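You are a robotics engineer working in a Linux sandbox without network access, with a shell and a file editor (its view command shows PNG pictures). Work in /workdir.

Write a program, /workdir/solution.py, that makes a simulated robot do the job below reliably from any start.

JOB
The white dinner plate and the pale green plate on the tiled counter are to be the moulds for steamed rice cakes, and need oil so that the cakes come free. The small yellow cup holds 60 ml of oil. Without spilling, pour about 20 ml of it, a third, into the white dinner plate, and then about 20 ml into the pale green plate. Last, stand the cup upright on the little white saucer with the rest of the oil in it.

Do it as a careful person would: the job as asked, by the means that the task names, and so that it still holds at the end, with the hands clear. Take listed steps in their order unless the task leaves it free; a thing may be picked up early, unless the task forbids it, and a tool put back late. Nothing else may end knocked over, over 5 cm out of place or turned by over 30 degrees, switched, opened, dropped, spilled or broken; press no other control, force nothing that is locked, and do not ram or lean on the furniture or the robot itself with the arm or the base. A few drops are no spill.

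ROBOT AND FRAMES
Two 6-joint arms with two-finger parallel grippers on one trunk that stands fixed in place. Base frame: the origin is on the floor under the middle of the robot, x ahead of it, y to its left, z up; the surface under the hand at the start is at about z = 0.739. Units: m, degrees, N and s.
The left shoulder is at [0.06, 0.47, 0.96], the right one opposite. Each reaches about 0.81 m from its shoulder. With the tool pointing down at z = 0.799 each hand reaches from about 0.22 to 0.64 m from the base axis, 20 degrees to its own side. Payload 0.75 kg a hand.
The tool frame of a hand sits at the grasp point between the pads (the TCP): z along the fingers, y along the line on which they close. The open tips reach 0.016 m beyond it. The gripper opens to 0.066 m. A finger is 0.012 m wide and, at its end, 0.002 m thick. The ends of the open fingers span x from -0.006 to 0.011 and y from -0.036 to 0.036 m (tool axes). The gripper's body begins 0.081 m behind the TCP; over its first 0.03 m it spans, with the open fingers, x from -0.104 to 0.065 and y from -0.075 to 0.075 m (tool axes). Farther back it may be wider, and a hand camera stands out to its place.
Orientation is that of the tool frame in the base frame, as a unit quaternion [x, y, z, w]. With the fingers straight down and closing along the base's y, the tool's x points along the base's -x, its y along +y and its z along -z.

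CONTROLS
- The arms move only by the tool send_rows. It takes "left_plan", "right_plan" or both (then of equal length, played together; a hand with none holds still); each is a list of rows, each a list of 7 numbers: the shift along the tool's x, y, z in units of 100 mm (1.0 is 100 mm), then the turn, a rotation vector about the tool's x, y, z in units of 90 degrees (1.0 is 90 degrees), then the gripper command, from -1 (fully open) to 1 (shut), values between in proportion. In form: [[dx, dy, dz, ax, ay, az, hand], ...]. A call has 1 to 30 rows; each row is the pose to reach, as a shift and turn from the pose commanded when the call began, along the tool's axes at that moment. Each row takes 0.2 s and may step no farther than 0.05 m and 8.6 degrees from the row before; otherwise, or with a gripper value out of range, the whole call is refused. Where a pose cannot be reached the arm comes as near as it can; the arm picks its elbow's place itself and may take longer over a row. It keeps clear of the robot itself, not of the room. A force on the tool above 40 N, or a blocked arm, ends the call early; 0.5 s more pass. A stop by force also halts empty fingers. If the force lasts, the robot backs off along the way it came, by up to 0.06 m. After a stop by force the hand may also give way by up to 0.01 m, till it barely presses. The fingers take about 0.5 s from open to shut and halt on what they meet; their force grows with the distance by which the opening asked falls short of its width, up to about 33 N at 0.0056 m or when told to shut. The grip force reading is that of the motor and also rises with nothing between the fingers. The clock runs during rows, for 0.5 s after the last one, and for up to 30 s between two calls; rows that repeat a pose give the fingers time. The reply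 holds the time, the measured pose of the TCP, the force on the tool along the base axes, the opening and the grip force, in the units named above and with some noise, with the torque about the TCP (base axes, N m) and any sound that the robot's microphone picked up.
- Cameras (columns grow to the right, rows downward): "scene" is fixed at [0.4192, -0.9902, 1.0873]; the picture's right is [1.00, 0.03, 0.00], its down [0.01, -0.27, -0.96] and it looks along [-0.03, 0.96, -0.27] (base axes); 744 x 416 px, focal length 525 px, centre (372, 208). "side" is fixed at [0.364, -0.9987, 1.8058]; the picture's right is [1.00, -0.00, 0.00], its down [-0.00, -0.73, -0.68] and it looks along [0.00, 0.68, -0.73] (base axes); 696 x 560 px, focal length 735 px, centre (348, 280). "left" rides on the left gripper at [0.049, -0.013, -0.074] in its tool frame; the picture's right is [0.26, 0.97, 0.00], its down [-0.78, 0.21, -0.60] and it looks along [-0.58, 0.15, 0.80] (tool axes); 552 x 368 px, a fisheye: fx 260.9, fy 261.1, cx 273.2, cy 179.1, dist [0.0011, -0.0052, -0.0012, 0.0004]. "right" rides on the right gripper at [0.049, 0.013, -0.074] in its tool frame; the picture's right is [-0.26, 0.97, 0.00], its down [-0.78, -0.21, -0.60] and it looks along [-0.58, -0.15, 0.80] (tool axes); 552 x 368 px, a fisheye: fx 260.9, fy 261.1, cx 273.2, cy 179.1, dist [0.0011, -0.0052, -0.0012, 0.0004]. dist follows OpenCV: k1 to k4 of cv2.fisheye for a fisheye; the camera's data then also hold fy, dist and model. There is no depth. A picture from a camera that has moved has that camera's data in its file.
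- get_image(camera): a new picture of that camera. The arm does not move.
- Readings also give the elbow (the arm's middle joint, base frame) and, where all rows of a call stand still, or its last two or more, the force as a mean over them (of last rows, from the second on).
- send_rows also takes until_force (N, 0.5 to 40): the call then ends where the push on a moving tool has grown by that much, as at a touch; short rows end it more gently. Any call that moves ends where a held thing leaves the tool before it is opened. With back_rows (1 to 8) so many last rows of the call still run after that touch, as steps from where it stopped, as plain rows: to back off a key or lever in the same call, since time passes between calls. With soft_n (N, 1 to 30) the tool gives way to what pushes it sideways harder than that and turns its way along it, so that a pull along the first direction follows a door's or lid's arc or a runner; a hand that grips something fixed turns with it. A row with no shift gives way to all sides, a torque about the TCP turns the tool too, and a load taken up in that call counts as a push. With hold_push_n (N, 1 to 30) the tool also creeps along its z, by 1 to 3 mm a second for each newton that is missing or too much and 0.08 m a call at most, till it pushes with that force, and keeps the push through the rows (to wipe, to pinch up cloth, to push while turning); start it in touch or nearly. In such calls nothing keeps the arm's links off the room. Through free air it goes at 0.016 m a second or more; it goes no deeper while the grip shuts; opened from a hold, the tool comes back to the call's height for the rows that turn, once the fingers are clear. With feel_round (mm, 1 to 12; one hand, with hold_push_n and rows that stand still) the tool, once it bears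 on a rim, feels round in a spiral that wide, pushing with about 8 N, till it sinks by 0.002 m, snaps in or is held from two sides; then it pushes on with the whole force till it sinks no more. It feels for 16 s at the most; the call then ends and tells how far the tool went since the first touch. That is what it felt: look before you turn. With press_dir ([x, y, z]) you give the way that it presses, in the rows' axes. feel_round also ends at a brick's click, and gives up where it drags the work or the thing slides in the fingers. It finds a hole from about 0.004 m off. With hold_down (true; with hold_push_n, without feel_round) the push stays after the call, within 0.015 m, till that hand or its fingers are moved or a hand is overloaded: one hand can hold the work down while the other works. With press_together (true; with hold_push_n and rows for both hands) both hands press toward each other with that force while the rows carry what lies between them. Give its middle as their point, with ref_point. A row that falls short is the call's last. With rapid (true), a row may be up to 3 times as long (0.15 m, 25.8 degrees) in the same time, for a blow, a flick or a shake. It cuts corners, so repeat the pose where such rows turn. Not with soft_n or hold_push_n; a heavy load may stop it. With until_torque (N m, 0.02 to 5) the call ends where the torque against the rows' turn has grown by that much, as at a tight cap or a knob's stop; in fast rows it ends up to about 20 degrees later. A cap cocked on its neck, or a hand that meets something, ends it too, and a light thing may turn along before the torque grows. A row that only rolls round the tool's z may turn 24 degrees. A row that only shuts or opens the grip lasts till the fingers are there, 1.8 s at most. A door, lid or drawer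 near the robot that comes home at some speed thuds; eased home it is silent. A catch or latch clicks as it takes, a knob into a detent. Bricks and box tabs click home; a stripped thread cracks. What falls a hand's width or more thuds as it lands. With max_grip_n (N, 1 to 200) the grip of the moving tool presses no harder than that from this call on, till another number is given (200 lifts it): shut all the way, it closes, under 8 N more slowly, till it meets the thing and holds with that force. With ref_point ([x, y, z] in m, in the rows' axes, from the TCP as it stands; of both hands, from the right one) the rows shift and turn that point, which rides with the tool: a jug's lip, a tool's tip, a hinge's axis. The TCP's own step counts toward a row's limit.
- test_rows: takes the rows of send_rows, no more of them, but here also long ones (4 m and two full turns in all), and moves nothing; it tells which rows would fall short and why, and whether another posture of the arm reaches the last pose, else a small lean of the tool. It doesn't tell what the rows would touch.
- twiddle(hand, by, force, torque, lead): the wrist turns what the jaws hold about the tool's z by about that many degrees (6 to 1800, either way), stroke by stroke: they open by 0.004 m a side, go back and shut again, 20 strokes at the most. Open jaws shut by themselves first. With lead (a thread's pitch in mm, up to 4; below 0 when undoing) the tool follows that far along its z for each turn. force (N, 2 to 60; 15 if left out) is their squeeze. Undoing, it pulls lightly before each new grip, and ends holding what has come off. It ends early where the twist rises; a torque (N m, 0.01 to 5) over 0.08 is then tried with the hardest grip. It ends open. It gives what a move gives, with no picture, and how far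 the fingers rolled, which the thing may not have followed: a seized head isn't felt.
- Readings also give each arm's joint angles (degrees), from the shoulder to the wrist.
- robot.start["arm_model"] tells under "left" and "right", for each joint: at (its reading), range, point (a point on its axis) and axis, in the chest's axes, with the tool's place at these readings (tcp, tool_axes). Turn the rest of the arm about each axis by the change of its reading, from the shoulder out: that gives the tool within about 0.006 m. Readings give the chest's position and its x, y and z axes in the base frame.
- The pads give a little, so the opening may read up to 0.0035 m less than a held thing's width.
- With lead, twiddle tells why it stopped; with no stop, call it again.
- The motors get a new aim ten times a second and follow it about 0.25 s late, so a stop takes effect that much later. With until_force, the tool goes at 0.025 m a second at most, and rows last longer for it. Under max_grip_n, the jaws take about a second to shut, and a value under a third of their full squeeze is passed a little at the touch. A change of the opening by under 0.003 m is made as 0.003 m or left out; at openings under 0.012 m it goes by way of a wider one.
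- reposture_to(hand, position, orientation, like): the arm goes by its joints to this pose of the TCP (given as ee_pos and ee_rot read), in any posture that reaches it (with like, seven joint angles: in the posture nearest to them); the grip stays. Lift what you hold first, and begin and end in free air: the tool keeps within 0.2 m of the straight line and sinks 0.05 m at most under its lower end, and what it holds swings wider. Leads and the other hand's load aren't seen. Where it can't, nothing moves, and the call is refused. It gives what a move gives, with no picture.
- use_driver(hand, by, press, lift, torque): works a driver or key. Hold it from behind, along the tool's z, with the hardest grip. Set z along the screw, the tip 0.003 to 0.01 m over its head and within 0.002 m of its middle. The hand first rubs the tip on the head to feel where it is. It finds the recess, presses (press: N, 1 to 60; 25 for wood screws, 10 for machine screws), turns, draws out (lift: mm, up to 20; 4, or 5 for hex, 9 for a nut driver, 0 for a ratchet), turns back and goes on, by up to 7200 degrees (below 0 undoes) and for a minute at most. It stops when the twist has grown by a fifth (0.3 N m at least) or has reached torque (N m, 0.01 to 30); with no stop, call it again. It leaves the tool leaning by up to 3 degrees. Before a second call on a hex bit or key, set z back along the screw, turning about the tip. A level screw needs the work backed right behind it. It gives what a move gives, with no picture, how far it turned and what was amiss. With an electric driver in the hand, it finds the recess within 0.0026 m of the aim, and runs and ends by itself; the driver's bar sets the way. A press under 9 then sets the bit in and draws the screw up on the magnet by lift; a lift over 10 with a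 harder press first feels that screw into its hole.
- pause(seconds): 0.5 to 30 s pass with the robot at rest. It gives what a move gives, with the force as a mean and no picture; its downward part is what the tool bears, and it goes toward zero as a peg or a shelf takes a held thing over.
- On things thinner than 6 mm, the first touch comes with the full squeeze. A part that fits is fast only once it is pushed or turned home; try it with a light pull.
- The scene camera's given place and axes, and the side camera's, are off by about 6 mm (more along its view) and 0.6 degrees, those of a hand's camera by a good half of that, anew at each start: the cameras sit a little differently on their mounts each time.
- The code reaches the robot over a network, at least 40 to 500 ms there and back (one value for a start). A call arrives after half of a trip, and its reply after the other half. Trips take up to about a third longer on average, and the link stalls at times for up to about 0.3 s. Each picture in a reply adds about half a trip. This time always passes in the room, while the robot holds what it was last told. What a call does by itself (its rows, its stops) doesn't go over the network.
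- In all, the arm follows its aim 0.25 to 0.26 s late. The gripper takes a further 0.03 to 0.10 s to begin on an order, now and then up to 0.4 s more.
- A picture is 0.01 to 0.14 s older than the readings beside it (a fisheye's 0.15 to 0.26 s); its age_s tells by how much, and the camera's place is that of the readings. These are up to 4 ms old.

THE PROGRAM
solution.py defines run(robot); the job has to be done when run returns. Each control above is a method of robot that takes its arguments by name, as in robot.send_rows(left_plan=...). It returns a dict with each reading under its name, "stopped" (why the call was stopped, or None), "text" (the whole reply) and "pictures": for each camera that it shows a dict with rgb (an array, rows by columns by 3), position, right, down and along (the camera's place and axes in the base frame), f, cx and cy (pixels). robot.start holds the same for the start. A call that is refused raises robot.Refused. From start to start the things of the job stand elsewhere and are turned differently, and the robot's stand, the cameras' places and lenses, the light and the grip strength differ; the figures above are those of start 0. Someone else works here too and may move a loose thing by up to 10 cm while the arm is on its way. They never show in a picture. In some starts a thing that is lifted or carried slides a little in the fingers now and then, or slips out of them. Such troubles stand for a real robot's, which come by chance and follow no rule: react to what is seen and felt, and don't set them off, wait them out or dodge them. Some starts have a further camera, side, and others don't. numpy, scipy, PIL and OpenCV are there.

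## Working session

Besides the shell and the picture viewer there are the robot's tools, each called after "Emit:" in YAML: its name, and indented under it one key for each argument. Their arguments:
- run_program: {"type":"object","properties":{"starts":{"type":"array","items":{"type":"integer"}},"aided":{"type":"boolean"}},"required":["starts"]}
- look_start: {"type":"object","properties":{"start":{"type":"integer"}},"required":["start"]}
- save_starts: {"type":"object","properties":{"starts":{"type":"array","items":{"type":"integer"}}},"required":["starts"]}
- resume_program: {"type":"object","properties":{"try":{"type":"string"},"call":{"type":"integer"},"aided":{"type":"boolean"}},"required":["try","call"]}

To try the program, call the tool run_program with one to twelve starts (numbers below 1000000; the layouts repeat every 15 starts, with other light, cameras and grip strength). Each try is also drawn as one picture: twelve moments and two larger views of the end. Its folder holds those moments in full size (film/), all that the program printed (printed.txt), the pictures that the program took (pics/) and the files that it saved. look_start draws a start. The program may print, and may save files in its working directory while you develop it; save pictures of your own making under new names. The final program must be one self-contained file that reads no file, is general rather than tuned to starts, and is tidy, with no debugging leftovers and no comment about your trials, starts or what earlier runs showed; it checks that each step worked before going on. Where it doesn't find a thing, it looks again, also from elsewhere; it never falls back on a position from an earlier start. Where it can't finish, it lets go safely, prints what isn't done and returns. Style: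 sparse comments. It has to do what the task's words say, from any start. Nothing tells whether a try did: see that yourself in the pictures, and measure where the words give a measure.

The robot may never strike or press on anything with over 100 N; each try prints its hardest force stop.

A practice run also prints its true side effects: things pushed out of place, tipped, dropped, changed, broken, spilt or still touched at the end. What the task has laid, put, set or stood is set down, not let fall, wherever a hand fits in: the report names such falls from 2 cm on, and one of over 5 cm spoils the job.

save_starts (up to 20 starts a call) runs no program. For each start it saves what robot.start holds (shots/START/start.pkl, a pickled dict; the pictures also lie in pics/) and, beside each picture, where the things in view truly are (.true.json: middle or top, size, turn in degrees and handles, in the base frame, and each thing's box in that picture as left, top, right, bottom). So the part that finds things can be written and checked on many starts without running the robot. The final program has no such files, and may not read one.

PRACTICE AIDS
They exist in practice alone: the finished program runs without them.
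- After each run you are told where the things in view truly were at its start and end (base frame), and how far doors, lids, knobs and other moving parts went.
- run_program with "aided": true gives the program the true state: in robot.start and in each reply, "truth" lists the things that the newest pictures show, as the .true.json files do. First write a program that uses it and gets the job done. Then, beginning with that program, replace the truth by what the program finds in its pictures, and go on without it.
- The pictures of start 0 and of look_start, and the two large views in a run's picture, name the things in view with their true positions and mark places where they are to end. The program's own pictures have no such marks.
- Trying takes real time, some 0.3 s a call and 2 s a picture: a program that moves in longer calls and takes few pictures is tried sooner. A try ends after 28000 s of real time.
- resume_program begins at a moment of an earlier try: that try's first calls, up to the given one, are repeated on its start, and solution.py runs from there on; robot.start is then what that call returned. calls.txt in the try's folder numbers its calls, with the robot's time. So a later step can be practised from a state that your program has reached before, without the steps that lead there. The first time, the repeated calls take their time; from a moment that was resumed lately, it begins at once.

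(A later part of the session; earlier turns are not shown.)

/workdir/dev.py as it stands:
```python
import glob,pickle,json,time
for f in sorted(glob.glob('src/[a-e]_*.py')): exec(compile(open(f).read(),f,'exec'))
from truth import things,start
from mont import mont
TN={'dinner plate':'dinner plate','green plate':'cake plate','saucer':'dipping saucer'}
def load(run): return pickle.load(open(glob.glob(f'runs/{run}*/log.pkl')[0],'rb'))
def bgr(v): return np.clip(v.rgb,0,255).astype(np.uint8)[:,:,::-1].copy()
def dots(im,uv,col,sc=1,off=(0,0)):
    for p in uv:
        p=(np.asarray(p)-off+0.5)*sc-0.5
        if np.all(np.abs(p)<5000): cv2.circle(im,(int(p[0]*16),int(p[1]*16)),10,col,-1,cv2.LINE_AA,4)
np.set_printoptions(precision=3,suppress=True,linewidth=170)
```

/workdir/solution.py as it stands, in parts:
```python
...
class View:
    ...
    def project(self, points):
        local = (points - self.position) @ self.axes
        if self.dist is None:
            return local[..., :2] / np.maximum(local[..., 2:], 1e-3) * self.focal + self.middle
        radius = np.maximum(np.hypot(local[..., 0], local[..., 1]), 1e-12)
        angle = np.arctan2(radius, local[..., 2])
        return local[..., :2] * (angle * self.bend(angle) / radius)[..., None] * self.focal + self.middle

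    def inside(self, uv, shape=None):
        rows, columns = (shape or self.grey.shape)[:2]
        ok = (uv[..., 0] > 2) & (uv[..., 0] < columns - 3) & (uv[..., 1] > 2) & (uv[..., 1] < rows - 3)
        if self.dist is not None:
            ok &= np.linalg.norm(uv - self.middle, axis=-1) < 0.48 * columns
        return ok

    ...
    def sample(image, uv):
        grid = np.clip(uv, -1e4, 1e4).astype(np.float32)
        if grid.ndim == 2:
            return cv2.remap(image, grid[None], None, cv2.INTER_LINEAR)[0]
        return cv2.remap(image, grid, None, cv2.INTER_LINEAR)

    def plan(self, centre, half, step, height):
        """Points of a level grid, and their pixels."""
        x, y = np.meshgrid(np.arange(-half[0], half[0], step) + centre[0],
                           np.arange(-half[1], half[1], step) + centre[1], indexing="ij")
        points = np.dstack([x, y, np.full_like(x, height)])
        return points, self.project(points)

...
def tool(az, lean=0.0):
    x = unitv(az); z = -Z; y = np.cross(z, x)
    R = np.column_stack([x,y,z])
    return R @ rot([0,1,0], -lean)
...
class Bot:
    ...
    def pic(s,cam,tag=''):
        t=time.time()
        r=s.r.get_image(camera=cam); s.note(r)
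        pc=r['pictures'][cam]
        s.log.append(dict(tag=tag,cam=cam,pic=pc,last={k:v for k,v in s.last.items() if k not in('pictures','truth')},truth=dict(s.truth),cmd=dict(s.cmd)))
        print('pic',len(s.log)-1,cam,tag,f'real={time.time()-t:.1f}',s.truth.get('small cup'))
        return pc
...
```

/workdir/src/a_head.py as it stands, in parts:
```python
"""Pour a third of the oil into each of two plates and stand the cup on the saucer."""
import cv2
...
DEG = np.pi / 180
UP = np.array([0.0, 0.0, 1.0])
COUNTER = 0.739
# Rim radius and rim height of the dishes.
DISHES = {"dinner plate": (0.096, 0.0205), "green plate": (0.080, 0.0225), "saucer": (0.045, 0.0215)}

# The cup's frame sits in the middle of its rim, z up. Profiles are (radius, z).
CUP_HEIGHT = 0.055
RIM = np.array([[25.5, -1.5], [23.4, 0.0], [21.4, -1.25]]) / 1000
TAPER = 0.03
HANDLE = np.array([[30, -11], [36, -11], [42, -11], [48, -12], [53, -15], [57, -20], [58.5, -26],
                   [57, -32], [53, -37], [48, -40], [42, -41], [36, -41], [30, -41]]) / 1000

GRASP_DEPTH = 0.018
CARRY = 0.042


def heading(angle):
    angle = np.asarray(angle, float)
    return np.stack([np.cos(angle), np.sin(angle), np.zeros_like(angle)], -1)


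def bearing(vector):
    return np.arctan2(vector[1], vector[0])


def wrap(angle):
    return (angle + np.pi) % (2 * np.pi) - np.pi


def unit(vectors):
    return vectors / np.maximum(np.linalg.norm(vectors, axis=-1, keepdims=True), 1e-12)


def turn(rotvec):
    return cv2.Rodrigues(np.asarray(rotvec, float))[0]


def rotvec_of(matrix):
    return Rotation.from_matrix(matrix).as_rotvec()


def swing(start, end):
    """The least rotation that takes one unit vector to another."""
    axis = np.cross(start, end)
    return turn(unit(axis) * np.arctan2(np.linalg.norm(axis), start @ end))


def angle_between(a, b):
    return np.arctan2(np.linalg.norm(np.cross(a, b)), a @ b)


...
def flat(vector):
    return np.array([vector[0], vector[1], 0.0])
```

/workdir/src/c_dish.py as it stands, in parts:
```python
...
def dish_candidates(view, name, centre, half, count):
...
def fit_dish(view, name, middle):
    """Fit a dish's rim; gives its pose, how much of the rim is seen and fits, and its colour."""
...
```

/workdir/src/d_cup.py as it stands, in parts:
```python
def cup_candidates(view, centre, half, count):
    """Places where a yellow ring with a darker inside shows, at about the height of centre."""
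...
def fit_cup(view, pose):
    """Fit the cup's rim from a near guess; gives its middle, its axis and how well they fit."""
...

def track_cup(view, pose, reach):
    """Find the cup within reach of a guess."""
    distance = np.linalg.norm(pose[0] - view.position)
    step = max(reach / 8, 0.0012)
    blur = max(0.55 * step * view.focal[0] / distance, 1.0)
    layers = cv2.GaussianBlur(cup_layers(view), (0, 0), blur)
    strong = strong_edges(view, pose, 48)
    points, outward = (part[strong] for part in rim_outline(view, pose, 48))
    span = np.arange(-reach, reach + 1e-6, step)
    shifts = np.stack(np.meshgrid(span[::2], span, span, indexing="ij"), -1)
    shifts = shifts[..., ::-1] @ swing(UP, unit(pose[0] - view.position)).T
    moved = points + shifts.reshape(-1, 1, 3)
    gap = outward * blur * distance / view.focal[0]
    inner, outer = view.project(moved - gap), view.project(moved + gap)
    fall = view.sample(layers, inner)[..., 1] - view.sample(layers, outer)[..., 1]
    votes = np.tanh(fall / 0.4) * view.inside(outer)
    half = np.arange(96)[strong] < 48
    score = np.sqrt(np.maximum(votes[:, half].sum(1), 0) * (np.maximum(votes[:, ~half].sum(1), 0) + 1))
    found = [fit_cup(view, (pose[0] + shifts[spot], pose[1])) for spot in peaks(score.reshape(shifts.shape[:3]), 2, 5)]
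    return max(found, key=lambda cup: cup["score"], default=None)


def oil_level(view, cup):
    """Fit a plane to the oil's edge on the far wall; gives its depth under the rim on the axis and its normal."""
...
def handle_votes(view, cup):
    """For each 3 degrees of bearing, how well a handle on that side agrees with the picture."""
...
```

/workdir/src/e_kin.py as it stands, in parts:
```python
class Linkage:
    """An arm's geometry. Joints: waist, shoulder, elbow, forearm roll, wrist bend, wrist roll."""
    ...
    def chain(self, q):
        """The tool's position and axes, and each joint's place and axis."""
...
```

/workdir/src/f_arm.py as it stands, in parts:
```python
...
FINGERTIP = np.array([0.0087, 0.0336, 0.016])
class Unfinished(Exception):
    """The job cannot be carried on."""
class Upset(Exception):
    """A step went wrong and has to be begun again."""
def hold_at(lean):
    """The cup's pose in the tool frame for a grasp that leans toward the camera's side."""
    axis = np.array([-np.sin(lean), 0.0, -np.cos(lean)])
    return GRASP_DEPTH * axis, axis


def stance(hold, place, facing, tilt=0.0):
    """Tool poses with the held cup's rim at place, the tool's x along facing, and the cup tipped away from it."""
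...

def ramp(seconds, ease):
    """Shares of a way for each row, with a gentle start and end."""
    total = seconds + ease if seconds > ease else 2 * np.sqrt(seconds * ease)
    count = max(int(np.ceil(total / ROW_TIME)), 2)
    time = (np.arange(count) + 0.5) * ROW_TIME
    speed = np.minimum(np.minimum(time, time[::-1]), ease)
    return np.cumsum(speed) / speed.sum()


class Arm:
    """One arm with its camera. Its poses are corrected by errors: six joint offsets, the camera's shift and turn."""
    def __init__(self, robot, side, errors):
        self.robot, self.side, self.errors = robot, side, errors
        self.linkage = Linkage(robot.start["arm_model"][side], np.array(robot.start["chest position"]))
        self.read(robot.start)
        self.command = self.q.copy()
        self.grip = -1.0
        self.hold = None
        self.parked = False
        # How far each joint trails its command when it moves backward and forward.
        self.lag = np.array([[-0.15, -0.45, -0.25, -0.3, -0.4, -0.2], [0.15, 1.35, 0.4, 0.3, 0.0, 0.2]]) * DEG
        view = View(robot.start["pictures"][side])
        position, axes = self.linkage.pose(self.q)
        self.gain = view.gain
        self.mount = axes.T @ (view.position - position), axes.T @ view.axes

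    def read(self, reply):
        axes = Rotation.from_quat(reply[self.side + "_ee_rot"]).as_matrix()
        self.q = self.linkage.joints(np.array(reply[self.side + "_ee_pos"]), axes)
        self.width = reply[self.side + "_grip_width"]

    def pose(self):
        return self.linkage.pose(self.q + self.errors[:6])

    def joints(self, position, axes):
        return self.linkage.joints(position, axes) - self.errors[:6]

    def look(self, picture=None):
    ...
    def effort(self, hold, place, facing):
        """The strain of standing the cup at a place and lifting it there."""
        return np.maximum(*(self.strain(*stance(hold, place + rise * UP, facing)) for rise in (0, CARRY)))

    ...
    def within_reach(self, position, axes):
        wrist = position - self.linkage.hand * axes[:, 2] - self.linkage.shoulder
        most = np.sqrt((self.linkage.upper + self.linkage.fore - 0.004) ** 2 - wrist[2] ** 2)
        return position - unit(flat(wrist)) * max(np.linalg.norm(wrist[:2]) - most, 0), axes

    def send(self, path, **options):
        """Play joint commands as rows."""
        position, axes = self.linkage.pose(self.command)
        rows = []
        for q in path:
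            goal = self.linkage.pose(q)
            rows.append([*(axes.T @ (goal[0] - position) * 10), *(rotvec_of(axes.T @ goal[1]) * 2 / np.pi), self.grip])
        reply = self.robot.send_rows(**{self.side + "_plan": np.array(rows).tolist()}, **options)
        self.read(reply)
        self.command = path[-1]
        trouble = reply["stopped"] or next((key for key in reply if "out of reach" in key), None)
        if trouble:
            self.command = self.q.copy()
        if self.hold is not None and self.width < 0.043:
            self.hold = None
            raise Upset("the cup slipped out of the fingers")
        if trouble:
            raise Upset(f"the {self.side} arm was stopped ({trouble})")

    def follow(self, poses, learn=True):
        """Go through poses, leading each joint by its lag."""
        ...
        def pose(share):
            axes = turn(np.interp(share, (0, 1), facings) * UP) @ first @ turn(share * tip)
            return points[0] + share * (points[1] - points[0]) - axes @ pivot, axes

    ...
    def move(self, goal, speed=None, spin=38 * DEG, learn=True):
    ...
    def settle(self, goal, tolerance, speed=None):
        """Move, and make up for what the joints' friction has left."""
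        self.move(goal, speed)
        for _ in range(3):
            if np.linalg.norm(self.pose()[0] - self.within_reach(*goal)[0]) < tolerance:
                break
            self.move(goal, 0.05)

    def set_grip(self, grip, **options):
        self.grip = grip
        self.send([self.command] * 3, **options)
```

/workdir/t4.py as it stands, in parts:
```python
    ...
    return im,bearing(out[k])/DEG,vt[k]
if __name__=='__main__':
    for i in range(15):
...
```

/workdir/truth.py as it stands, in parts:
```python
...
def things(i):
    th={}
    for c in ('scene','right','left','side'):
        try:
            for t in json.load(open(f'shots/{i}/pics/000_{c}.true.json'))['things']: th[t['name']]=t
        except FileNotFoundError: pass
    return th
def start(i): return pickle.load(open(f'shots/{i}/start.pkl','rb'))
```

```bash
cd /workdir && cat > src/g_chart.py <<'E'


ARM_SPREAD = np.array([1.2 * DEG, 1.2 * DEG, 1.5 * DEG, 2.5 * DEG, 2.5 * DEG, 2.5 * DEG, 0.0025, 0.002, 0.003,
                       0.35 * DEG, 0.35 * DEG, 0.35 * DEG])
ARM_DRIFT = np.array([0.05, 0.08, 0.08, 0.15, 0.15, 0.15, 0, 0, 0, 0, 0, 0]) * DEG
THINGS = [*DISHES, "cup"]


class Chart:
    """A Kalman filter over the errors of both arms and the places of the things."""

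    def __init__(self):
        self.state = np.zeros(24 + 2 * len(THINGS))
        self.cover = np.diag(np.concatenate([ARM_SPREAD, ARM_SPREAD, np.ones(2 * len(THINGS))]) ** 2)
        self.slots = {"left": np.arange(12), "right": np.arange(12, 24)}
        self.slots.update({name: 24 + 2 * number + np.arange(2) for number, name in enumerate(THINGS)})
        self.heights = {name: COUNTER + height for name, (_, height) in DISHES.items()}
        self.heights["cup"] = COUNTER + CUP_HEIGHT
        self.known = set()

    def errors(self, side):
        return self.state[self.slots[side][0]:][:12]

    def place(self, name):
        return np.append(self.state[self.slots[name]], self.heights[name])

    def put(self, name, place):
        slot = self.slots[name]
        self.state[slot] = place[:2]
        self.cover[slot] = self.cover[:, slot] = 0
        self.cover[slot, slot] = 0.1 ** 2
        self.known.add(name)

    def drift(self, side):
        self.cover[self.slots[side], self.slots[side]] += ARM_DRIFT ** 2

    def slope(self, view, point):
        """How a point seen in this view moves with the state."""
        _, axes, places, hinges = view.arm.linkage.chain(view.q + view.arm.errors[:6])
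        slope = np.zeros((3, len(self.state)))
        slope[:, self.slots[view.arm.side]] = np.vstack(
            [np.cross(hinges, point - places), axes.T, np.cross(axes.T, point - view.position)]).T
        return slope

    def update(self, view, slope, error, noise, gate=3.5):
        spread = np.linalg.inv(slope @ self.cover @ slope.T + noise)
        if error @ spread @ error > gate ** 2:
            return False
        gain = self.cover @ slope.T @ spread
        self.state -= gain @ error
        self.cover -= gain @ slope @ self.cover
        view.arm.aim(view)
        return True

    def enter_point(self, view, name, point, doubt):
        """Take in a thing seen at point, its distance unsure by that share. Gives the point as then corrected."""
        local = (point - view.position) @ view.axes
        ray = point - view.position
        noise = np.eye(3) * (0.002 ** 2 + 0.006 ** 2 * (ray @ ray)) + doubt ** 2 * np.outer(ray, ray)
        slope = self.slope(view, point)
        slope[[0, 1], self.slots[name]] = -1
        if abs(point[2] - self.heights[name]) > 0.005 + 3 * np.sqrt((slope @ self.cover @ slope.T + noise)[2, 2]):
            return None
        if name not in self.known or not self.update(view, slope, point - self.place(name), noise):
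            self.put(name, point)
            self.update(view, slope, point - self.place(name), noise)
        return view.position + view.axes @ local

    def enter_up(self, view, up, doubt):
        slope = self.slope(view, view.position + up) - self.slope(view, view.position)
        return self.update(view, slope[:2], up[:2], np.eye(2) * doubt ** 2)

    def enter_fingertips(self, view):
        """Correct the camera's mount by the open fingertips; tells whether both were seen."""
        tips = [view.tool[0] + view.tool[1] @ (FINGERTIP * (1, sign, 1)) for sign in (-1, 1)]
        seen = [find_fingertip(view, tip, view.tool[1] @ (1, -sign, 1)) for tip, sign in zip(tips, (-1, 1))]
        if any(point is None for point in seen):
            return False
        across = [swing(UP, unit(tip - view.position)).T[:2] for tip in tips]
        slope = np.vstack([rows @ self.slope(view, tip) for rows, tip in zip(across, tips)])
        slope[:, self.slots[view.arm.side][:6]] = 0
        error = np.concatenate([rows @ (point - tip) for rows, point, tip in zip(across, seen, tips)])
        return self.update(view, slope, error, np.eye(4) * 0.0005 ** 2)


def find_fingertip(view, tip, way):
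    """The dark corner near tip that points that way."""
    ray = unit(tip - view.position)
    way = unit(way - (way @ ray) * ray)
    span = np.arange(-0.009, 0.009, 0.0002)
    points = tip + span[:, None, None] * way + span[None, :, None] * np.cross(ray, way)
    labels = ndimage.label(view.sample(view.grey, view.project(points)) < 0.42 * view.white)[0]
    rows, columns = np.nonzero(labels == np.argmax(np.bincount(labels[0], minlength=2)[1:]) + 1)
    if len(rows) < 100 or rows.max() > len(span) - 6:
        return None
    end, wedge = rows >= rows.max() - 2, rows == rows.max() - 8
    if np.ptp(columns[end]) > 11 or not 10 < wedge.sum() < 26:
        return None
    return points[rows[end], columns[end]].mean(0)


def counter_front(view):
    """The least x at which this view shows a patch of bare counter."""
    points, uv = view.plan((0.36, 0), (0.16, 0.25), 0.004, COUNTER)
    colours = view.sample(view.rgb, uv)
    grey = colours.mean(-1)
    bare = (grey > 0.5 * view.white) & (np.ptp(colours, axis=-1) < 0.12 * grey) & view.inside(uv)
    patches = ndimage.uniform_filter(np.float32(bare), (7, 21), mode="constant") > 0.97
    return points[patches, 0].min(initial=np.inf) - 0.012
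E
cat > src/h_oil.py <<'E'


def oil_under(depth, tilt=0.0):
    """Millilitres in the cup under a surface that crosses its axis this far below the rim."""
    depths = (np.arange(200) + 0.5) * FLOOR / 200
    radii = RIM[2, 0] - TAPER * depths
    cut = np.clip((depth - depths) / max(np.tan(tilt), 0.02) / radii, -1, 1)
    return 1e6 * FLOOR * np.mean(radii ** 2 * (np.arccos(cut) - cut * np.sqrt(1 - cut ** 2)))


def tilt_leaving(millilitres):
    """The tilt at which the cup keeps so much."""
    tilts = np.arange(5, 80) * DEG
    kept = np.array([oil_under(RIM[1, 0] * np.tan(tilt) - BEAD / np.cos(tilt), tilt) for tilt in tilts])
    return np.interp(-millilitres, -kept, tilts)


def pouring(hold, plate, facing, tilt):
    """Tool poses with the cup's lip and foot over the plate's middle, as low as the cup and the hand allow."""
    height = CUP_HEIGHT * np.cos(tilt) + np.interp(tilt, (0, 30 * DEG), (0.02, 0.008))
    lip = plate - 0.012 * heading(facing) + height * UP
    position, axes = stance(hold, lip + RIM[0, 0] * (heading(facing) * np.cos(tilt) + UP * np.sin(tilt)), facing, tilt)
    lowest = (position + axes @ HOUSING)[..., 2:]
    return position + np.maximum(plate[2] + 0.012 - lowest, 0) * UP, axes
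E
python3 - <<'E'
s=open('/workdir/src/a_head.py').read()
s=s.replace("TAPER = 0.03\n","TAPER = 0.03\nFLOOR = 0.050\nBEAD = 0.0017\n").replace("CARRY = 0.042\n","CARRY = 0.042\nHOUSING = np.array([-0.104, 0.0, -0.081])\nSAUCER_FLOOR = 0.005\n")
open('/workdir/src/a_head.py','w').write(s)
E
cat > src/i_job.py <<'E'


FACINGS = np.arange(-180, 180, 10) * DEG
LEANS = np.array([-25, -18, -12, -6, 0, 4, 8, 12, 16, 20, 24, 28, 32, 36, 40, 45]) * DEG
OFFSETS = np.concatenate([np.arange(-40, 41, 10), np.arange(140, 221, 10)]) * DEG
# Places of the right hand from which to look: position, bearing of the view, lean. The first is its rest.
LOOKOUTS = [((0.30, -0.38, 1.00), 55, 15), ((0.38, -0.14, 1.00), 0, 15), ((0.45, -0.28, 1.00), 85, 5),
            ((0.32, -0.22, 0.98), -15, 5), ((0.30, -0.08, 0.98), 30, 0)]


def lean_of(hold):
    return np.arctan2(-hold[1][0], -hold[1][2])


def grasp_cost(lean, offsets, goal):
    """How ill a grasp suits its use; offsets are those of the handle from the tool's x."""
    behind = np.cos(offsets) < 0
    askew = np.abs(wrap(offsets + np.pi * behind))
    if goal in PLATES:
        barred = behind | (askew > 52 * DEG) | (not -14 * DEG < lean < 16 * DEG)
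        return np.where(barred, np.inf, 0.3 * (askew / (40 * DEG)) ** 2 + 0.3 * ((lean - 3 * DEG) / (10 * DEG)) ** 2)
    under_hand = (behind == (lean < 0)) & (abs(lean) > 14 * DEG)
    return np.where(under_hand, 0.6, 0.25) * (askew / (40 * DEG)) ** 4 + 0.5 * (lean / (30 * DEG)) ** 2


class Job:
    def __init__(self, robot):
        self.robot = robot
        self.chart = Chart()
        self.arms = [Arm(robot, side, self.chart.errors(side)) for side in ("right", "left")]
        self.unchecked_mounts = set(self.arms)
        self.overviews = []
        self.handle = None
        self.oil = self.share = None
        self.poured = dict.fromkeys(PLATES, 0.0)
        self.tilt_error = dict.fromkeys(self.arms, 0.0)

    def holder(self):
        return next((arm for arm in self.arms if arm.hold is not None), None)

    def look(self, arm, picture=None):
        view = arm.look(picture)
        self.chart.drift(arm.side)
        if arm in self.unchecked_mounts and arm.grip < 0 and self.chart.enter_fingertips(view):
            self.unchecked_mounts.remove(arm)
        return view

    def regions(self, name, near):
        """Where to seek a thing: first at its last place, then farther off."""
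        everywhere = np.array([0.5, 0.0, self.chart.heights[name]]), (0.24, 0.5)
        if name not in self.chart.known:
            return [everywhere]
        return [(self.chart.place(name), (half, half)) for half in (near, 0.14)]

    def sight_dish(self, view, name):
        for number, (centre, half) in enumerate(self.regions(name, 0.025)):
            expected = number == 0 and name in self.chart.known
            fits = [fit_dish(view, name, middle) for middle in dish_candidates(view, name, centre, half, 3)]
            fits = [dish for dish in fits if dish and is_dish(dish, name, expected)]
            for dish in sorted(fits, key=lambda dish: -dish["seen"] * dish["fits"] ** 2):
                middle = self.chart.enter_point(view, name, dish["middle"], 0.012 / dish["seen"] ** 2)
                if middle is not None:
                    return middle
        return None

    def sight_cup(self, view):
        """Find the cup where it stands, and its handle."""
        def fits():
            if "cup" in self.chart.known and np.linalg.norm(self.chart.place("cup") - view.position) < 0.25:
                yield track_cup(view, (self.chart.place("cup"), UP), 0.024)
            for centre, half in self.regions("cup", 0.03):
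                for middle in cup_candidates(view, centre, half, 2):
                    yield fit_cup(view, (middle, UP))

        for cup in fits():
            if not is_cup(cup) or angle_between(cup["axis"], UP) > 15 * DEG:
                continue
            votes, outward = handle_votes(view, cup)
            axis, distance = cup["axis"] @ view.axes, np.linalg.norm(cup["middle"] - view.position)
            middle = self.chart.enter_point(view, "cup", cup["middle"], 0.008 + 0.06 * distance)
            if middle is None:
                continue
            if distance < 0.25 and self.chart.heights["cup"] < COUNTER + CUP_HEIGHT + 0.001:
                self.chart.enter_up(view, view.axes @ axis, 2 * DEG)
            if self.handle is not None:
                votes = votes + np.maximum(outward @ heading(self.handle), 0) ** 30
            if votes.max() > 2 or distance < 0.25:
                self.handle = bearing(outward[votes.argmax()])
            return view.position + view.axes @ ((cup["middle"] - cup["eye"][0]) @ cup["eye"][1])
        return None

    def sight(self, view, name):
        return self.sight_cup(view) if name == "cup" else self.sight_dish(view, name)

    def overview(self, arm, names, picture=None):
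        """Take a picture and give those of the things that it shows."""
        view = self.look(arm, picture)
        self.overviews.append(view)
        return {name for name in names if self.sight(view, name) is not None}

    def go_to_lookout(self, arm, number):
        position, towards, lean = LOOKOUTS[number]
        mirror = 1 if arm.side == "right" else -1
        place = np.array(position) * (1, mirror, 1)
        arm.move(stance(hold_at(lean * DEG), place, mirror * towards * DEG + np.pi))
        arm.parked = number == 0

    def park(self, arm):
        if not arm.parked and arm.hold is None:
            self.go_to_lookout(arm, 0)

    def make_room(self, arm):
        self.park(self.arms[arm is self.arms[0]])

    def search(self, names):
        """Look from one place after another, with the free hands, till these things are seen."""
        missing = set(names)
        free = [arm for arm in self.arms if arm.hold is None]
        if self.holder():
            self.stand_aside(self.holder())
        for number in range(len(LOOKOUTS)):
            for arm in free:
                self.make_room(arm)
                self.go_to_lookout(arm, number)
                missing -= self.overview(arm, missing)
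                if not missing:
                    return
            self.chart.known -= missing
        raise Unfinished(f"the {' and the '.join(sorted(missing))} could not be found")

    def stand_aside(self, arm):
        """Carry the cup to the arm's own side of the counter."""
        place = arm.linkage.shoulder * (1, 0.6, 0) + (0.36, 0, COUNTER + CUP_HEIGHT + 2 * CARRY)
        strain = arm.strain(*stance(arm.hold, place, FACINGS)) - 0.1 * np.cos(FACINGS - arm.facing())
        arm.move(stance(arm.hold, place, FACINGS[strain.argmin()]))

    def survey(self):
        for arm in self.arms:
            self.overview(arm, THINGS, self.robot.start["pictures"].get(arm.side))
        for arm in self.arms:
            self.park(arm)
        for arm in self.arms:
            self.overview(arm, THINGS)
        if len(self.chart.known) < len(THINGS):
            self.search(set(THINGS) - self.chart.known)

    def spots(self):
        """Places on the bare counter where the cup may stand, and how near each is to trouble."""
        for view in self.overviews:
            view.arm.aim(view)
        front = min(counter_front(view) for view in self.overviews)
        x, y = np.meshgrid(np.arange(0.3, 0.505, 0.015), np.arange(-0.18, 0.185, 0.015))
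        places = np.column_stack([x.ravel(), y.ravel(), np.full(x.size, COUNTER + CUP_HEIGHT)])
        room = np.minimum(self.clearance(places) - 0.045, places[:, 0] - min(front, 0.42) - 0.045)
        return places[room > 0], np.clip(1 - room[room > 0] / 0.025, 0, 1) ** 2

    def clearance(self, points):
        return np.min([np.linalg.norm((points - self.chart.place(name))[..., :2], axis=-1) - radius
                       for name, (radius, _) in DISHES.items()], 0)

    def seat(self):
        """Where the rim of the cup will be on the saucer."""
        return flat(self.chart.place("saucer")) + (COUNTER + SAUCER_FLOOR + CUP_HEIGHT) * UP

    def goal_costs(self, arm, hold, goal):
        """For each facing, the cost of using this hold at a dish."""
        if goal == "saucer":
            return arm.effort(hold, self.seat(), FACINGS)
        plate = self.chart.place(goal)
        strain = np.max([arm.strain(*pouring(hold, plate, FACINGS, tilt * DEG)) for tilt in range(0, 70, 8)], 0)
        reaches_back = plate[0] - 0.17 * np.cos(FACINGS)
        return strain + np.clip((reaches_back - 0.42) / 0.06, 0, None) ** 2

    def grasp_costs(self, arm, places, handles, goal, onward):
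        """Costs by lean, place and offset of taking the cup there; onward(hold) is the cost of what follows."""
        costs = np.full((len(LEANS), len(places), len(OFFSETS)), np.inf)
        for row, lean in zip(costs, LEANS):
            cost = grasp_cost(lean, OFFSETS, goal)
            if np.isfinite(cost.min()):
                cost = cost + onward(hold_at(lean))
            if np.isfinite(cost.min()):
                row[:] = cost + arm.effort(hold_at(lean), places[:, None], handles[:, None] - OFFSETS)
        return costs

    def direct_costs(self, arm, places, handles, goal):
        return self.grasp_costs(arm, places, handles, goal, lambda hold: self.goal_costs(arm, hold, goal).min())

    def gap(self, places):
        """How far places are from the farther shoulder."""
        return np.max([np.linalg.norm((places - arm.linkage.shoulder)[:, :2], axis=1) for arm in self.arms], 0)

    def plan_grasp(self, goal):
        """The arm, hold and facing for the cup: one that serves the goal, or else one to bring it nearer."""
        place = self.chart.place("cup")[None]
        handle = np.array([np.pi if self.handle is None else self.handle])
        spots, risk = self.spots()
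        between = spots[np.argsort(self.gap(spots) + 0.02 * risk)[:12], None]
        costs = np.array([[self.direct_costs(arm, place, handle, goal),
                           2.5 + self.grasp_costs(arm, place, handle, None,
                                                  lambda hold: arm.effort(hold, between, FACINGS).min(initial=np.inf))]
                          for arm in self.arms])
        if not np.isfinite(costs.min()):
            raise Unfinished("the cup is out of reach")
        number, _, lean, _, offset = np.unravel_index(costs.argmin(), costs.shape)
        return self.arms[number], hold_at(LEANS[lean]), handle[0] - OFFSETS[offset]

    def plan_spot(self, arm, goal):
        """Where and how to set the cup down so that a hand can take it again for the goal."""
        spots, risk = self.spots()
        handles = FACINGS + arm.offset
        crowded = self.clearance(spots[:, None] + 0.058 * heading(handles)) < 0.02
        costs = np.where(crowded, np.inf, arm.effort(arm.hold, spots[:, None], FACINGS) + risk[:, None])
        costs += 0.05 * (1 - np.cos(FACINGS - arm.facing()))
        spot, facing = np.nonzero(np.isfinite(costs))
        if len(spot) == 0:
            raise Unfinished("there is no room on the counter for the cup")
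        onward = 10 + 50 * self.gap(spots[spot])
        for taker in self.arms if goal else ():
            onward = np.minimum(onward, self.direct_costs(taker, spots[spot], handles[facing], goal).min((0, 2)))
        best = np.argmin(costs[spot, facing] + onward)
        return spots[spot[best]], FACINGS[facing[best]]

    def take(self, goal):
        """Get the cup into a hand that can bring it to this dish, by way of the counter where need be."""
        for _ in range(8):
            if not any(np.isfinite(self.goal_costs(arm, hold_at(lean), goal).min() + grasp_cost(lean, 0.0, goal))
                       for arm in self.arms for lean in LEANS):
                raise Unfinished(f"the {goal} is out of reach")
            arm = self.holder()
            if arm is None:
                self.pick_up(goal)
            elif np.isfinite(self.goal_costs(arm, arm.hold, goal).min() + grasp_cost(lean_of(arm.hold), arm.offset, goal)):
                return arm
            else:
                self.put_aside(arm, goal)
        raise Unfinished(f"no hand could take the cup for the {goal}")

    def pick_up(self, goal):
        for _ in range(6):
            arm, hold, facing = self.plan_grasp(goal)
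            place = planned = self.chart.place("cup")
            offset = None if self.handle is None else self.handle - facing
            self.make_room(arm)
            for height in (0.10, 0.05):
                arm.move(backed_off(stance(hold, place, facing), height))
                place = self.sight_cup(self.look(arm))
                if (place is None or offset is None or np.linalg.norm(place - planned) > 0.03
                        or abs(wrap(self.handle - facing - offset)) > 11 * DEG
                        or not np.isfinite(arm.effort(hold, place, facing))):
                    break
            else:
                return self.close_on(arm, hold, place, facing)
            if height < 0.10:
                arm.move(backed_off(arm.pose(), 0.05))
            if place is None:
                self.search(["cup"])
        raise Upset("the cup would not stay in sight")

    def close_on(self, arm, hold, place, facing):
        arm.settle(stance(hold, place, facing), 0.0025, 0.06)
        position, axes = arm.pose()
        seen = self.cup_in_hand(self.look(arm), ((place - position) @ axes, UP @ axes))
        if seen is not None and np.any(np.abs(seen[0] - hold[0]) > (0.006, 0.007, 0.009)):
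            raise Upset("the cup is not between the fingers")
        arm.set_grip(1, max_grip_n=3)
        arm.set_grip(1, max_grip_n=30)
        if not 0.044 < arm.width < 0.054:
            raise Upset("the fingers missed the cup")
        middle = (place - position) @ axes if seen is None else seen[0]
        arm.hold, arm.offset = (middle * (1, 0, 1), UP @ arm.pose()[1]), wrap(self.handle - facing)
        arm.move(stance(arm.hold, place + CARRY * UP, facing), 0.07)
        self.watch(arm)

    def cup_in_hand(self, view, hold):
        """The cup's pose in the tool frame, sought near a guess."""
        position, axes = view.tool
        cup = track_cup(view, (position + axes @ hold[0], axes @ hold[1]), 0.012)
        return ((cup["middle"] - position) @ axes, cup["axis"] @ axes) if is_cup(cup) else None

    def watch(self, arm):
        """Take a picture, and see how the cup now sits in the fingers."""
        view = self.look(arm)
        seen = self.cup_in_hand(view, arm.hold)
        if seen is not None:
            slid = np.linalg.norm(seen[0] - arm.hold[0]) > 0.003 or angle_between(seen[1], arm.hold[1]) > 4 * DEG
            share = 1.0 if slid else 0.4
            arm.hold = tuple(old + share * (new - old) for old, new in zip(arm.hold, seen))
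            arm.hold = arm.hold[0], unit(arm.hold[1])
        return view

    def put_aside(self, arm, goal):
        self.make_room(arm)
        self.overview(self.arms[arm is self.arms[0]], DISHES)
        for _ in range(3):
            place, facing = self.plan_spot(arm, goal)
            arm.move(stance(arm.hold, place + CARRY * UP, facing))
            view = self.watch(arm)
            for name in DISHES:
                self.sight_dish(view, name)
            if self.clearance(place) > 0.036:
                return self.set_down(arm, place, facing)
        raise Upset("the dishes leave no room for the cup")

    def set_down(self, arm, place, facing):
        """Lower the cup till it bears, let go and draw back."""
        arm.settle(stance(arm.hold, place + 0.008 * UP, facing), 0.003, 0.05)
        for depth in np.arange(0.006, 0.03, 0.005):
            goal = stance(arm.hold, place - depth * UP, facing)
            arm.move(goal, 0.02, learn=False)
            if arm.pose()[0][2] - goal[0][2] > 0.0045:
                break
        else:
            raise Upset("the cup met nothing to stand on")
        arm.relax()
        position, axes = arm.pose()
        self.chart.put("cup", position + axes @ arm.hold[0])
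        self.chart.heights["cup"] = place[2]
        self.handle = facing + arm.offset
        self.let_go(arm)

    def let_go(self, arm):
        arm.hold = None
        arm.set_grip(-1)
        position, axes = arm.pose()
        if position[2] < COUNTER + 0.12:
            arm.move(backed_off((position, axes), 0.085), 0.1)

    def gauge(self, arm):
        """The oil in the held cup, in millilitres, or None."""
        readings = []
        for _ in range(4):
            view = self.watch(arm)
            position, axes = view.tool
            level = oil_level(view, {"middle": position + axes @ arm.hold[0], "axis": axes @ arm.hold[1]})
            if level is not None:
                self.chart.enter_up(view, level["up"], 2 * DEG)
                readings.append(oil_under(level["depth"]))
            if len(readings) > 1 and abs(readings[-1] - readings[-2]) < 1.5:
                return np.mean(readings[-2:])
        return np.median(readings) if readings else None

    def come_over(self, dish):
        """Bring the cup over a dish that is seen to be there; gives the arm, its facing and the dish's middle."""
        for _ in range(5):
            arm = self.take(dish)
            self.make_room(arm)
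            costs = self.goal_costs(arm, arm.hold, dish) + 0.05 * (1 - np.cos(FACINGS - arm.facing()))
            facing, planned = FACINGS[costs.argmin()], self.chart.place(dish)
            arm.move(pouring(arm.hold, planned, facing, 0.0) if dish in PLATES
                     else stance(arm.hold, self.seat() + CARRY * UP, facing))
            middle = self.sight_dish(self.watch(arm), dish)
            if middle is None:
                self.search([dish])
            elif np.linalg.norm(flat(middle - planned)) < 0.02:
                return arm, facing, middle
        raise Upset(f"the {dish} would not stay in sight")

    def tip(self, arm, plate, facing, tilt):
        """Tip the cup over a plate, let the oil run, and set it upright again."""
        onset = min(tilt_leaving(self.oil) - 3 * DEG, tilt - 3 * DEG)
        times = np.cumsum([0, onset / (20 * DEG), (tilt - onset) / (10 * DEG)])
        tilts = np.interp(ramp(times[-1], 0.5) * times[-1], times, (0, onset, tilt))
        arm.follow([pouring(arm.hold, plate, facing, angle) for angle in tilts])
        arm.wait(3.0)
        arm.follow([pouring(arm.hold, plate, facing, tilt * (1 - share)) for share in ramp(tilt / (28 * DEG), 0.5)])
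        arm.wait(1.0)

    def pour(self, plate):
        for _ in range(5):
            arm, facing, _ = self.come_over(plate)
            if self.oil is None:
                self.oil = self.gauge(arm) or 60.0
                self.share = (20 + self.oil / 3) / 2
            owed = self.share - self.poured[plate]
            aim = self.oil - owed + (0.3 if self.poured[plate] else 2.0)
            self.tip(arm, self.chart.place(plate), facing, tilt_leaving(aim) + self.tilt_error[arm])
            left = self.gauge(arm) or aim
            self.tilt_error[arm] += np.clip(tilt_leaving(aim) - tilt_leaving(left), -6 * DEG, 6 * DEG)
            self.poured[plate] += self.oil - left
            self.oil = left
            if self.poured[plate] > self.share - 1.8:
                return
        raise Unfinished(f"too little oil ran into the {plate}")

    def stand_on_saucer(self):
        arm, facing, middle = self.come_over("saucer")
        self.set_down(arm, flat(middle) + self.seat()[2] * UP, facing)
        place = self.sight_cup(self.look(arm))
        if place is None or np.linalg.norm(flat(place - middle)) > 0.015:
            raise Upset("the cup does not stand on the saucer")

    def regain(self):
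        """After a mishap, bring the hands to where a step can begin."""
        for arm in self.arms:
            if arm.hold is not None:
                position, axes = arm.pose()
                place = position + axes @ arm.hold[0]
                arm.move(stance(arm.hold, flat(place) + max(place[2], COUNTER + CUP_HEIGHT + CARRY) * UP, arm.facing()))
            elif not arm.parked:
                self.let_go(arm)

    def persist(self, step, *arguments):
        for attempt in range(5):
            try:
                if attempt:
                    self.regain()
                return step(*arguments)
            except Upset as upset:
                trouble = upset
        raise Unfinished(str(trouble))

    def withdraw(self):
        """Leave the cup standing and take both hands away."""
        if self.holder():
            self.regain()
            self.put_aside(self.holder(), None)
        for arm in self.arms:
            self.park(arm)


def run(robot):
    job = Job(robot)
    steps = [("finding the things", job.survey), ("oil in the dinner plate", job.pour, "dinner plate"),
             ("oil in the green plate", job.pour, "green plate"), ("the cup on the saucer", job.stand_on_saucer)]
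    try:
        while steps:
            job.persist(*steps[0][1:])
            steps.pop(0)
    except (Unfinished, robot.Refused) as trouble:
        print(f"Not done: {', '.join(step[0] for step in steps)}. Reason: {trouble}.")
    try:
        job.persist(job.withdraw)
    except (Unfinished, robot.Refused) as trouble:
        print(f"The hands could not be taken clear: {trouble}.")
E
python3 - <<'E'
def sub(f,a,b):
    s=open(f).read(); assert a in s,(f,a); open(f,'w').write(s.replace(a,b,1))
sub('/workdir/src/a_head.py','"saucer": (0.045, 0.0215)}\n','"saucer": (0.045, 0.0215)}\nPLATES = ("dinner plate", "green plate")\n')
open('/workdir/src/c_dish.py','a').write('''

def is_dish(dish, name, expected):
    """Whether a fit is that dish; less is asked of it where the dish was last seen."""
    tint = (0.03, 0.13) if name == "green plate" else (-0.06, 0.025)
    least_seen, least_fits = (0.25, 0.68) if expected else (0.42, 0.8)
    return (tint[0] < dish["green"] < tint[1] and dish["bright"] > (0.5 if expected else 0.62)
            and dish["seen"] > least_seen and dish["fits"] > least_fits)
''')
sub('/workdir/src/d_cup.py','''def track_cup(''','''def is_cup(cup):
    return cup is not None and cup["seen"] > 0.6 and cup["fits"] > 0.6


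def track_cup(''')
sub('/workdir/src/f_arm.py','''def ramp(''','''def backed_off(pose, height):
    """A pose drawn back along the fingers till it is so much higher."""
    position, axes = pose
    return position + axes[:, 2] * height / min(axes[2, 2], -0.7), axes


def ramp(''')
sub('/workdir/src/f_arm.py','''    def joints(self, position, axes):
        return self.linkage.joints(position, axes) - self.errors[:6]
''','''    def facing(self):
        return bearing(self.pose()[1][:, 1]) + np.pi / 2

    def joints(self, position, axes):
        return self.linkage.joints(position, axes) - self.errors[:6]
''')
sub('/workdir/src/f_arm.py','''        self.hold = None
        self.parked''','''        self.hold = self.offset = None
        self.parked''')
sub('/workdir/src/f_arm.py','''        if self.hold is not None and self.width < 0.043:
            self.hold = None
            raise Upset("the cup slipped out of the fingers")
        if trouble:
            raise Upset(f"the {self.side} arm was stopped ({trouble})")
''','''        self.check_hold()
        if trouble:
            raise Upset(f"the {self.side} arm was stopped ({trouble})")

    def check_hold(self):
        if self.hold is not None and self.width < 0.043:
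            self.hold = None
            raise Upset("the cup slipped out of the fingers")

    def wait(self, seconds):
        self.read(self.robot.pause(seconds=seconds))
        self.check_hold()

    def relax(self):
        """Stop pressing on what the hand has met."""
        self.send(np.linspace(self.command, self.q + self.lag.mean(0), 3)[1:])
''')
sub('/workdir/src/i_job.py','''            axis, distance = cup["axis"] @ view.axes, np.linalg.norm(cup["middle"] - view.position)
            middle = self.chart.enter_point(view, "cup", cup["middle"], 0.008 + 0.06 * distance)
            if middle is None:
                continue
''','''            middle, axis = (cup["middle"] - view.position) @ view.axes, cup["axis"] @ view.axes
            distance = np.linalg.norm(middle)
            if self.chart.enter_point(view, "cup", cup["middle"], 0.008 + 0.06 * distance) is None:
                continue
''')
sub('/workdir/src/i_job.py','''view.axes @ ((cup["middle"] - cup["eye"][0]) @ cup["eye"][1])''','''view.axes @ middle''')
E
cat > devlog.py <<'E'


# ---- development logging ----
import pickle, time as _time, traceback as _tb, sys as _sys
_LOG, _OUT, _S = [], [], {"truth": {}, "n": 0, "calls": 0, "t": 0, "pic": {}}
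_TN = {'dinner plate': 'dinner plate', 'green plate': 'cake plate', 'saucer': 'dipping saucer', 'cup': 'small cup'}
def _r(a, k=1000, d=1): return str(np.round(np.asarray(a, float) * k, d).tolist()).replace(',', '')
def _say(*a): _OUT.append(f"{_S['calls']:3d} {_S['t']:6.1f} " + ' '.join(str(x) for x in a))
def _true(name):
    t = _S["truth"].get(_TN[name])
    if t is None: return None
    return np.array([*t['centre'][:2], t['centre'][2] + 0.0275 if name == 'cup' else COUNTER + DISHES[name][1]])
class _Robot:
    def __init__(s, r):
        s.r = r; s.start = r.start; s.Refused = r.Refused; s.note(r.start)
    def note(s, r):
        for t in r.get('truth', []): _S["truth"][t['name']] = t
        _S['t'] = r.get('t', _S['t'])
    def __getattr__(s, name):
        def call(**kw):
            t = _time.time(); r = getattr(s.r, name)(**kw); _S['calls'] += 1; s.note(r)
            if name == 'get_image': _S['n'] += 1
            _LOG.append(dict(kind='call', name=name, call=_S['calls'], kw=kw, real=_time.time() - t,
                             reply={k: v for k, v in r.items() if k not in ('pictures', 'text')}))
            odd = {k: v for k, v in r.items() if v is not None and not k.startswith(('left_', 'right_', 'chest', 'truth', 'text', 'pictures')) and k != 't'}
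            if odd: _say('!!', name, str(odd)[:400])
            return r
        return call
def _wrap(cls, name, after=None, before=None):
    f = getattr(cls, name) if cls else globals()[name]
    def g(*a, **k):
        if before: before(*a, **k)
        try: r = f(*a, **k)
        except (Upset, Unfinished) as e:
            if not getattr(e, 'told', 0): e.told = 1; _say('EXC', name, repr(e))
            raise
        if after: after(r, *a, **k)
        return r
    setattr(cls, name, g) if cls else globals().__setitem__(name, g)
def _follow(r, arm, poses, learn=True):
    p, R = arm.pose(); g = arm.within_reach(*poses[-1])
    _say(f'  move {arm.side} n={len(poses)} to', _r(g[0], d=0), 'err', _r(p - g[0]), _r(rotvec_of(R @ g[1].T), 1 / DEG), 'q', _r(arm.q, 1 / DEG, 0), 'lead', _r(arm.command - arm.q, 1 / DEG), 'w', arm.width)
    _LOG.append(dict(kind='move', call=_S['calls'], side=arm.side, path=np.array([arm.joints(*arm.within_reach(*x)) for x in poses]), q=arm.q.copy(), command=arm.command.copy(), loaded=arm.hold is not None, learn=learn))
_wrap(Arm, 'follow', _follow)
def _look(view, arm, picture=None):
    view.n = 0 if picture else _S['n']
    t = _S['truth'].get('small cup')
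    _say(f'pic {view.n} {arm.side}', _sys._getframe(3).f_code.co_name, t and (t['centre'], t['yaw'], t.get('tilt')))
    _LOG.append(dict(kind='look', n=view.n, call=_S['calls'], side=arm.side, q=view.q, errors=arm.errors.copy(), mount=arm.mount, gain=arm.gain, hold=arm.hold, truth=dict(_S['truth']),
                     places={n: _S['job'].chart.place(n) for n in _S['job'].chart.known} if 'job' in _S else {}))
_wrap(Arm, 'look', _look)
def _point(r, chart, view, name, point, doubt):
    t = _true(name)
    _say(f'    {name} seen', _r(point, d=0), 'REJECTED' if r is None else _r(r, d=0), '' if t is None else f'raw err {_r(point - t, d=0)} err {_r((point if r is None else r) - t, d=0)} map {_r((chart.place(name) - t)[:2], d=0)}', f'doubt {doubt:.3f}', 'dq', _r(view.arm.errors[:6], 1 / DEG))
def _before_point(chart, view, name, point, doubt):
    _LOG.append(dict(kind='point', n=view.n, side=view.arm.side, q=view.q, name=name, local=(point - view.position) @ view.axes, doubt=doubt, true=_true(name), loaded=view.arm.hold is not None))
_wrap(Chart, 'enter_point', _point, _before_point)
_wrap(Chart, 'enter_up', lambda r, chart, view, up, doubt: _say('    up', _r(up[:2], 1 / DEG), r, 'dq', _r(view.arm.errors[:6], 1 / DEG)),
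      lambda chart, view, up, doubt: _LOG.append(dict(kind='up', n=view.n, side=view.arm.side, q=view.q, local=up @ view.axes, loaded=view.arm.hold is not None)))
_wrap(Chart, 'enter_fingertips', lambda r, chart, view: _say('    tips', r, _r(view.arm.errors[6:9])))
_wrap(Chart, 'put', lambda r, chart, name, place: _say('    put', name, _r(place, d=0)))
_wrap(Job, 'cup_in_hand', lambda r, job, view, hold: _say('    in hand', r and (_r(r[0]), _r(r[1][:2], 1 / DEG)), 'guess', _r(hold[0]), _r(hold[1][:2], 1 / DEG)))
_wrap(None, 'oil_level', lambda r, view, cup: _say('    level', r and (f"{r['depth'] * 1e3:.1f}", f"{oil_under(r['depth']):.1f} ml", int(r['support']))))
_wrap(Job, 'sight_cup', lambda r, job, view: _say('    cup', r is not None, 'handle', job.handle is not None and round(wrap(job.handle) / DEG)))
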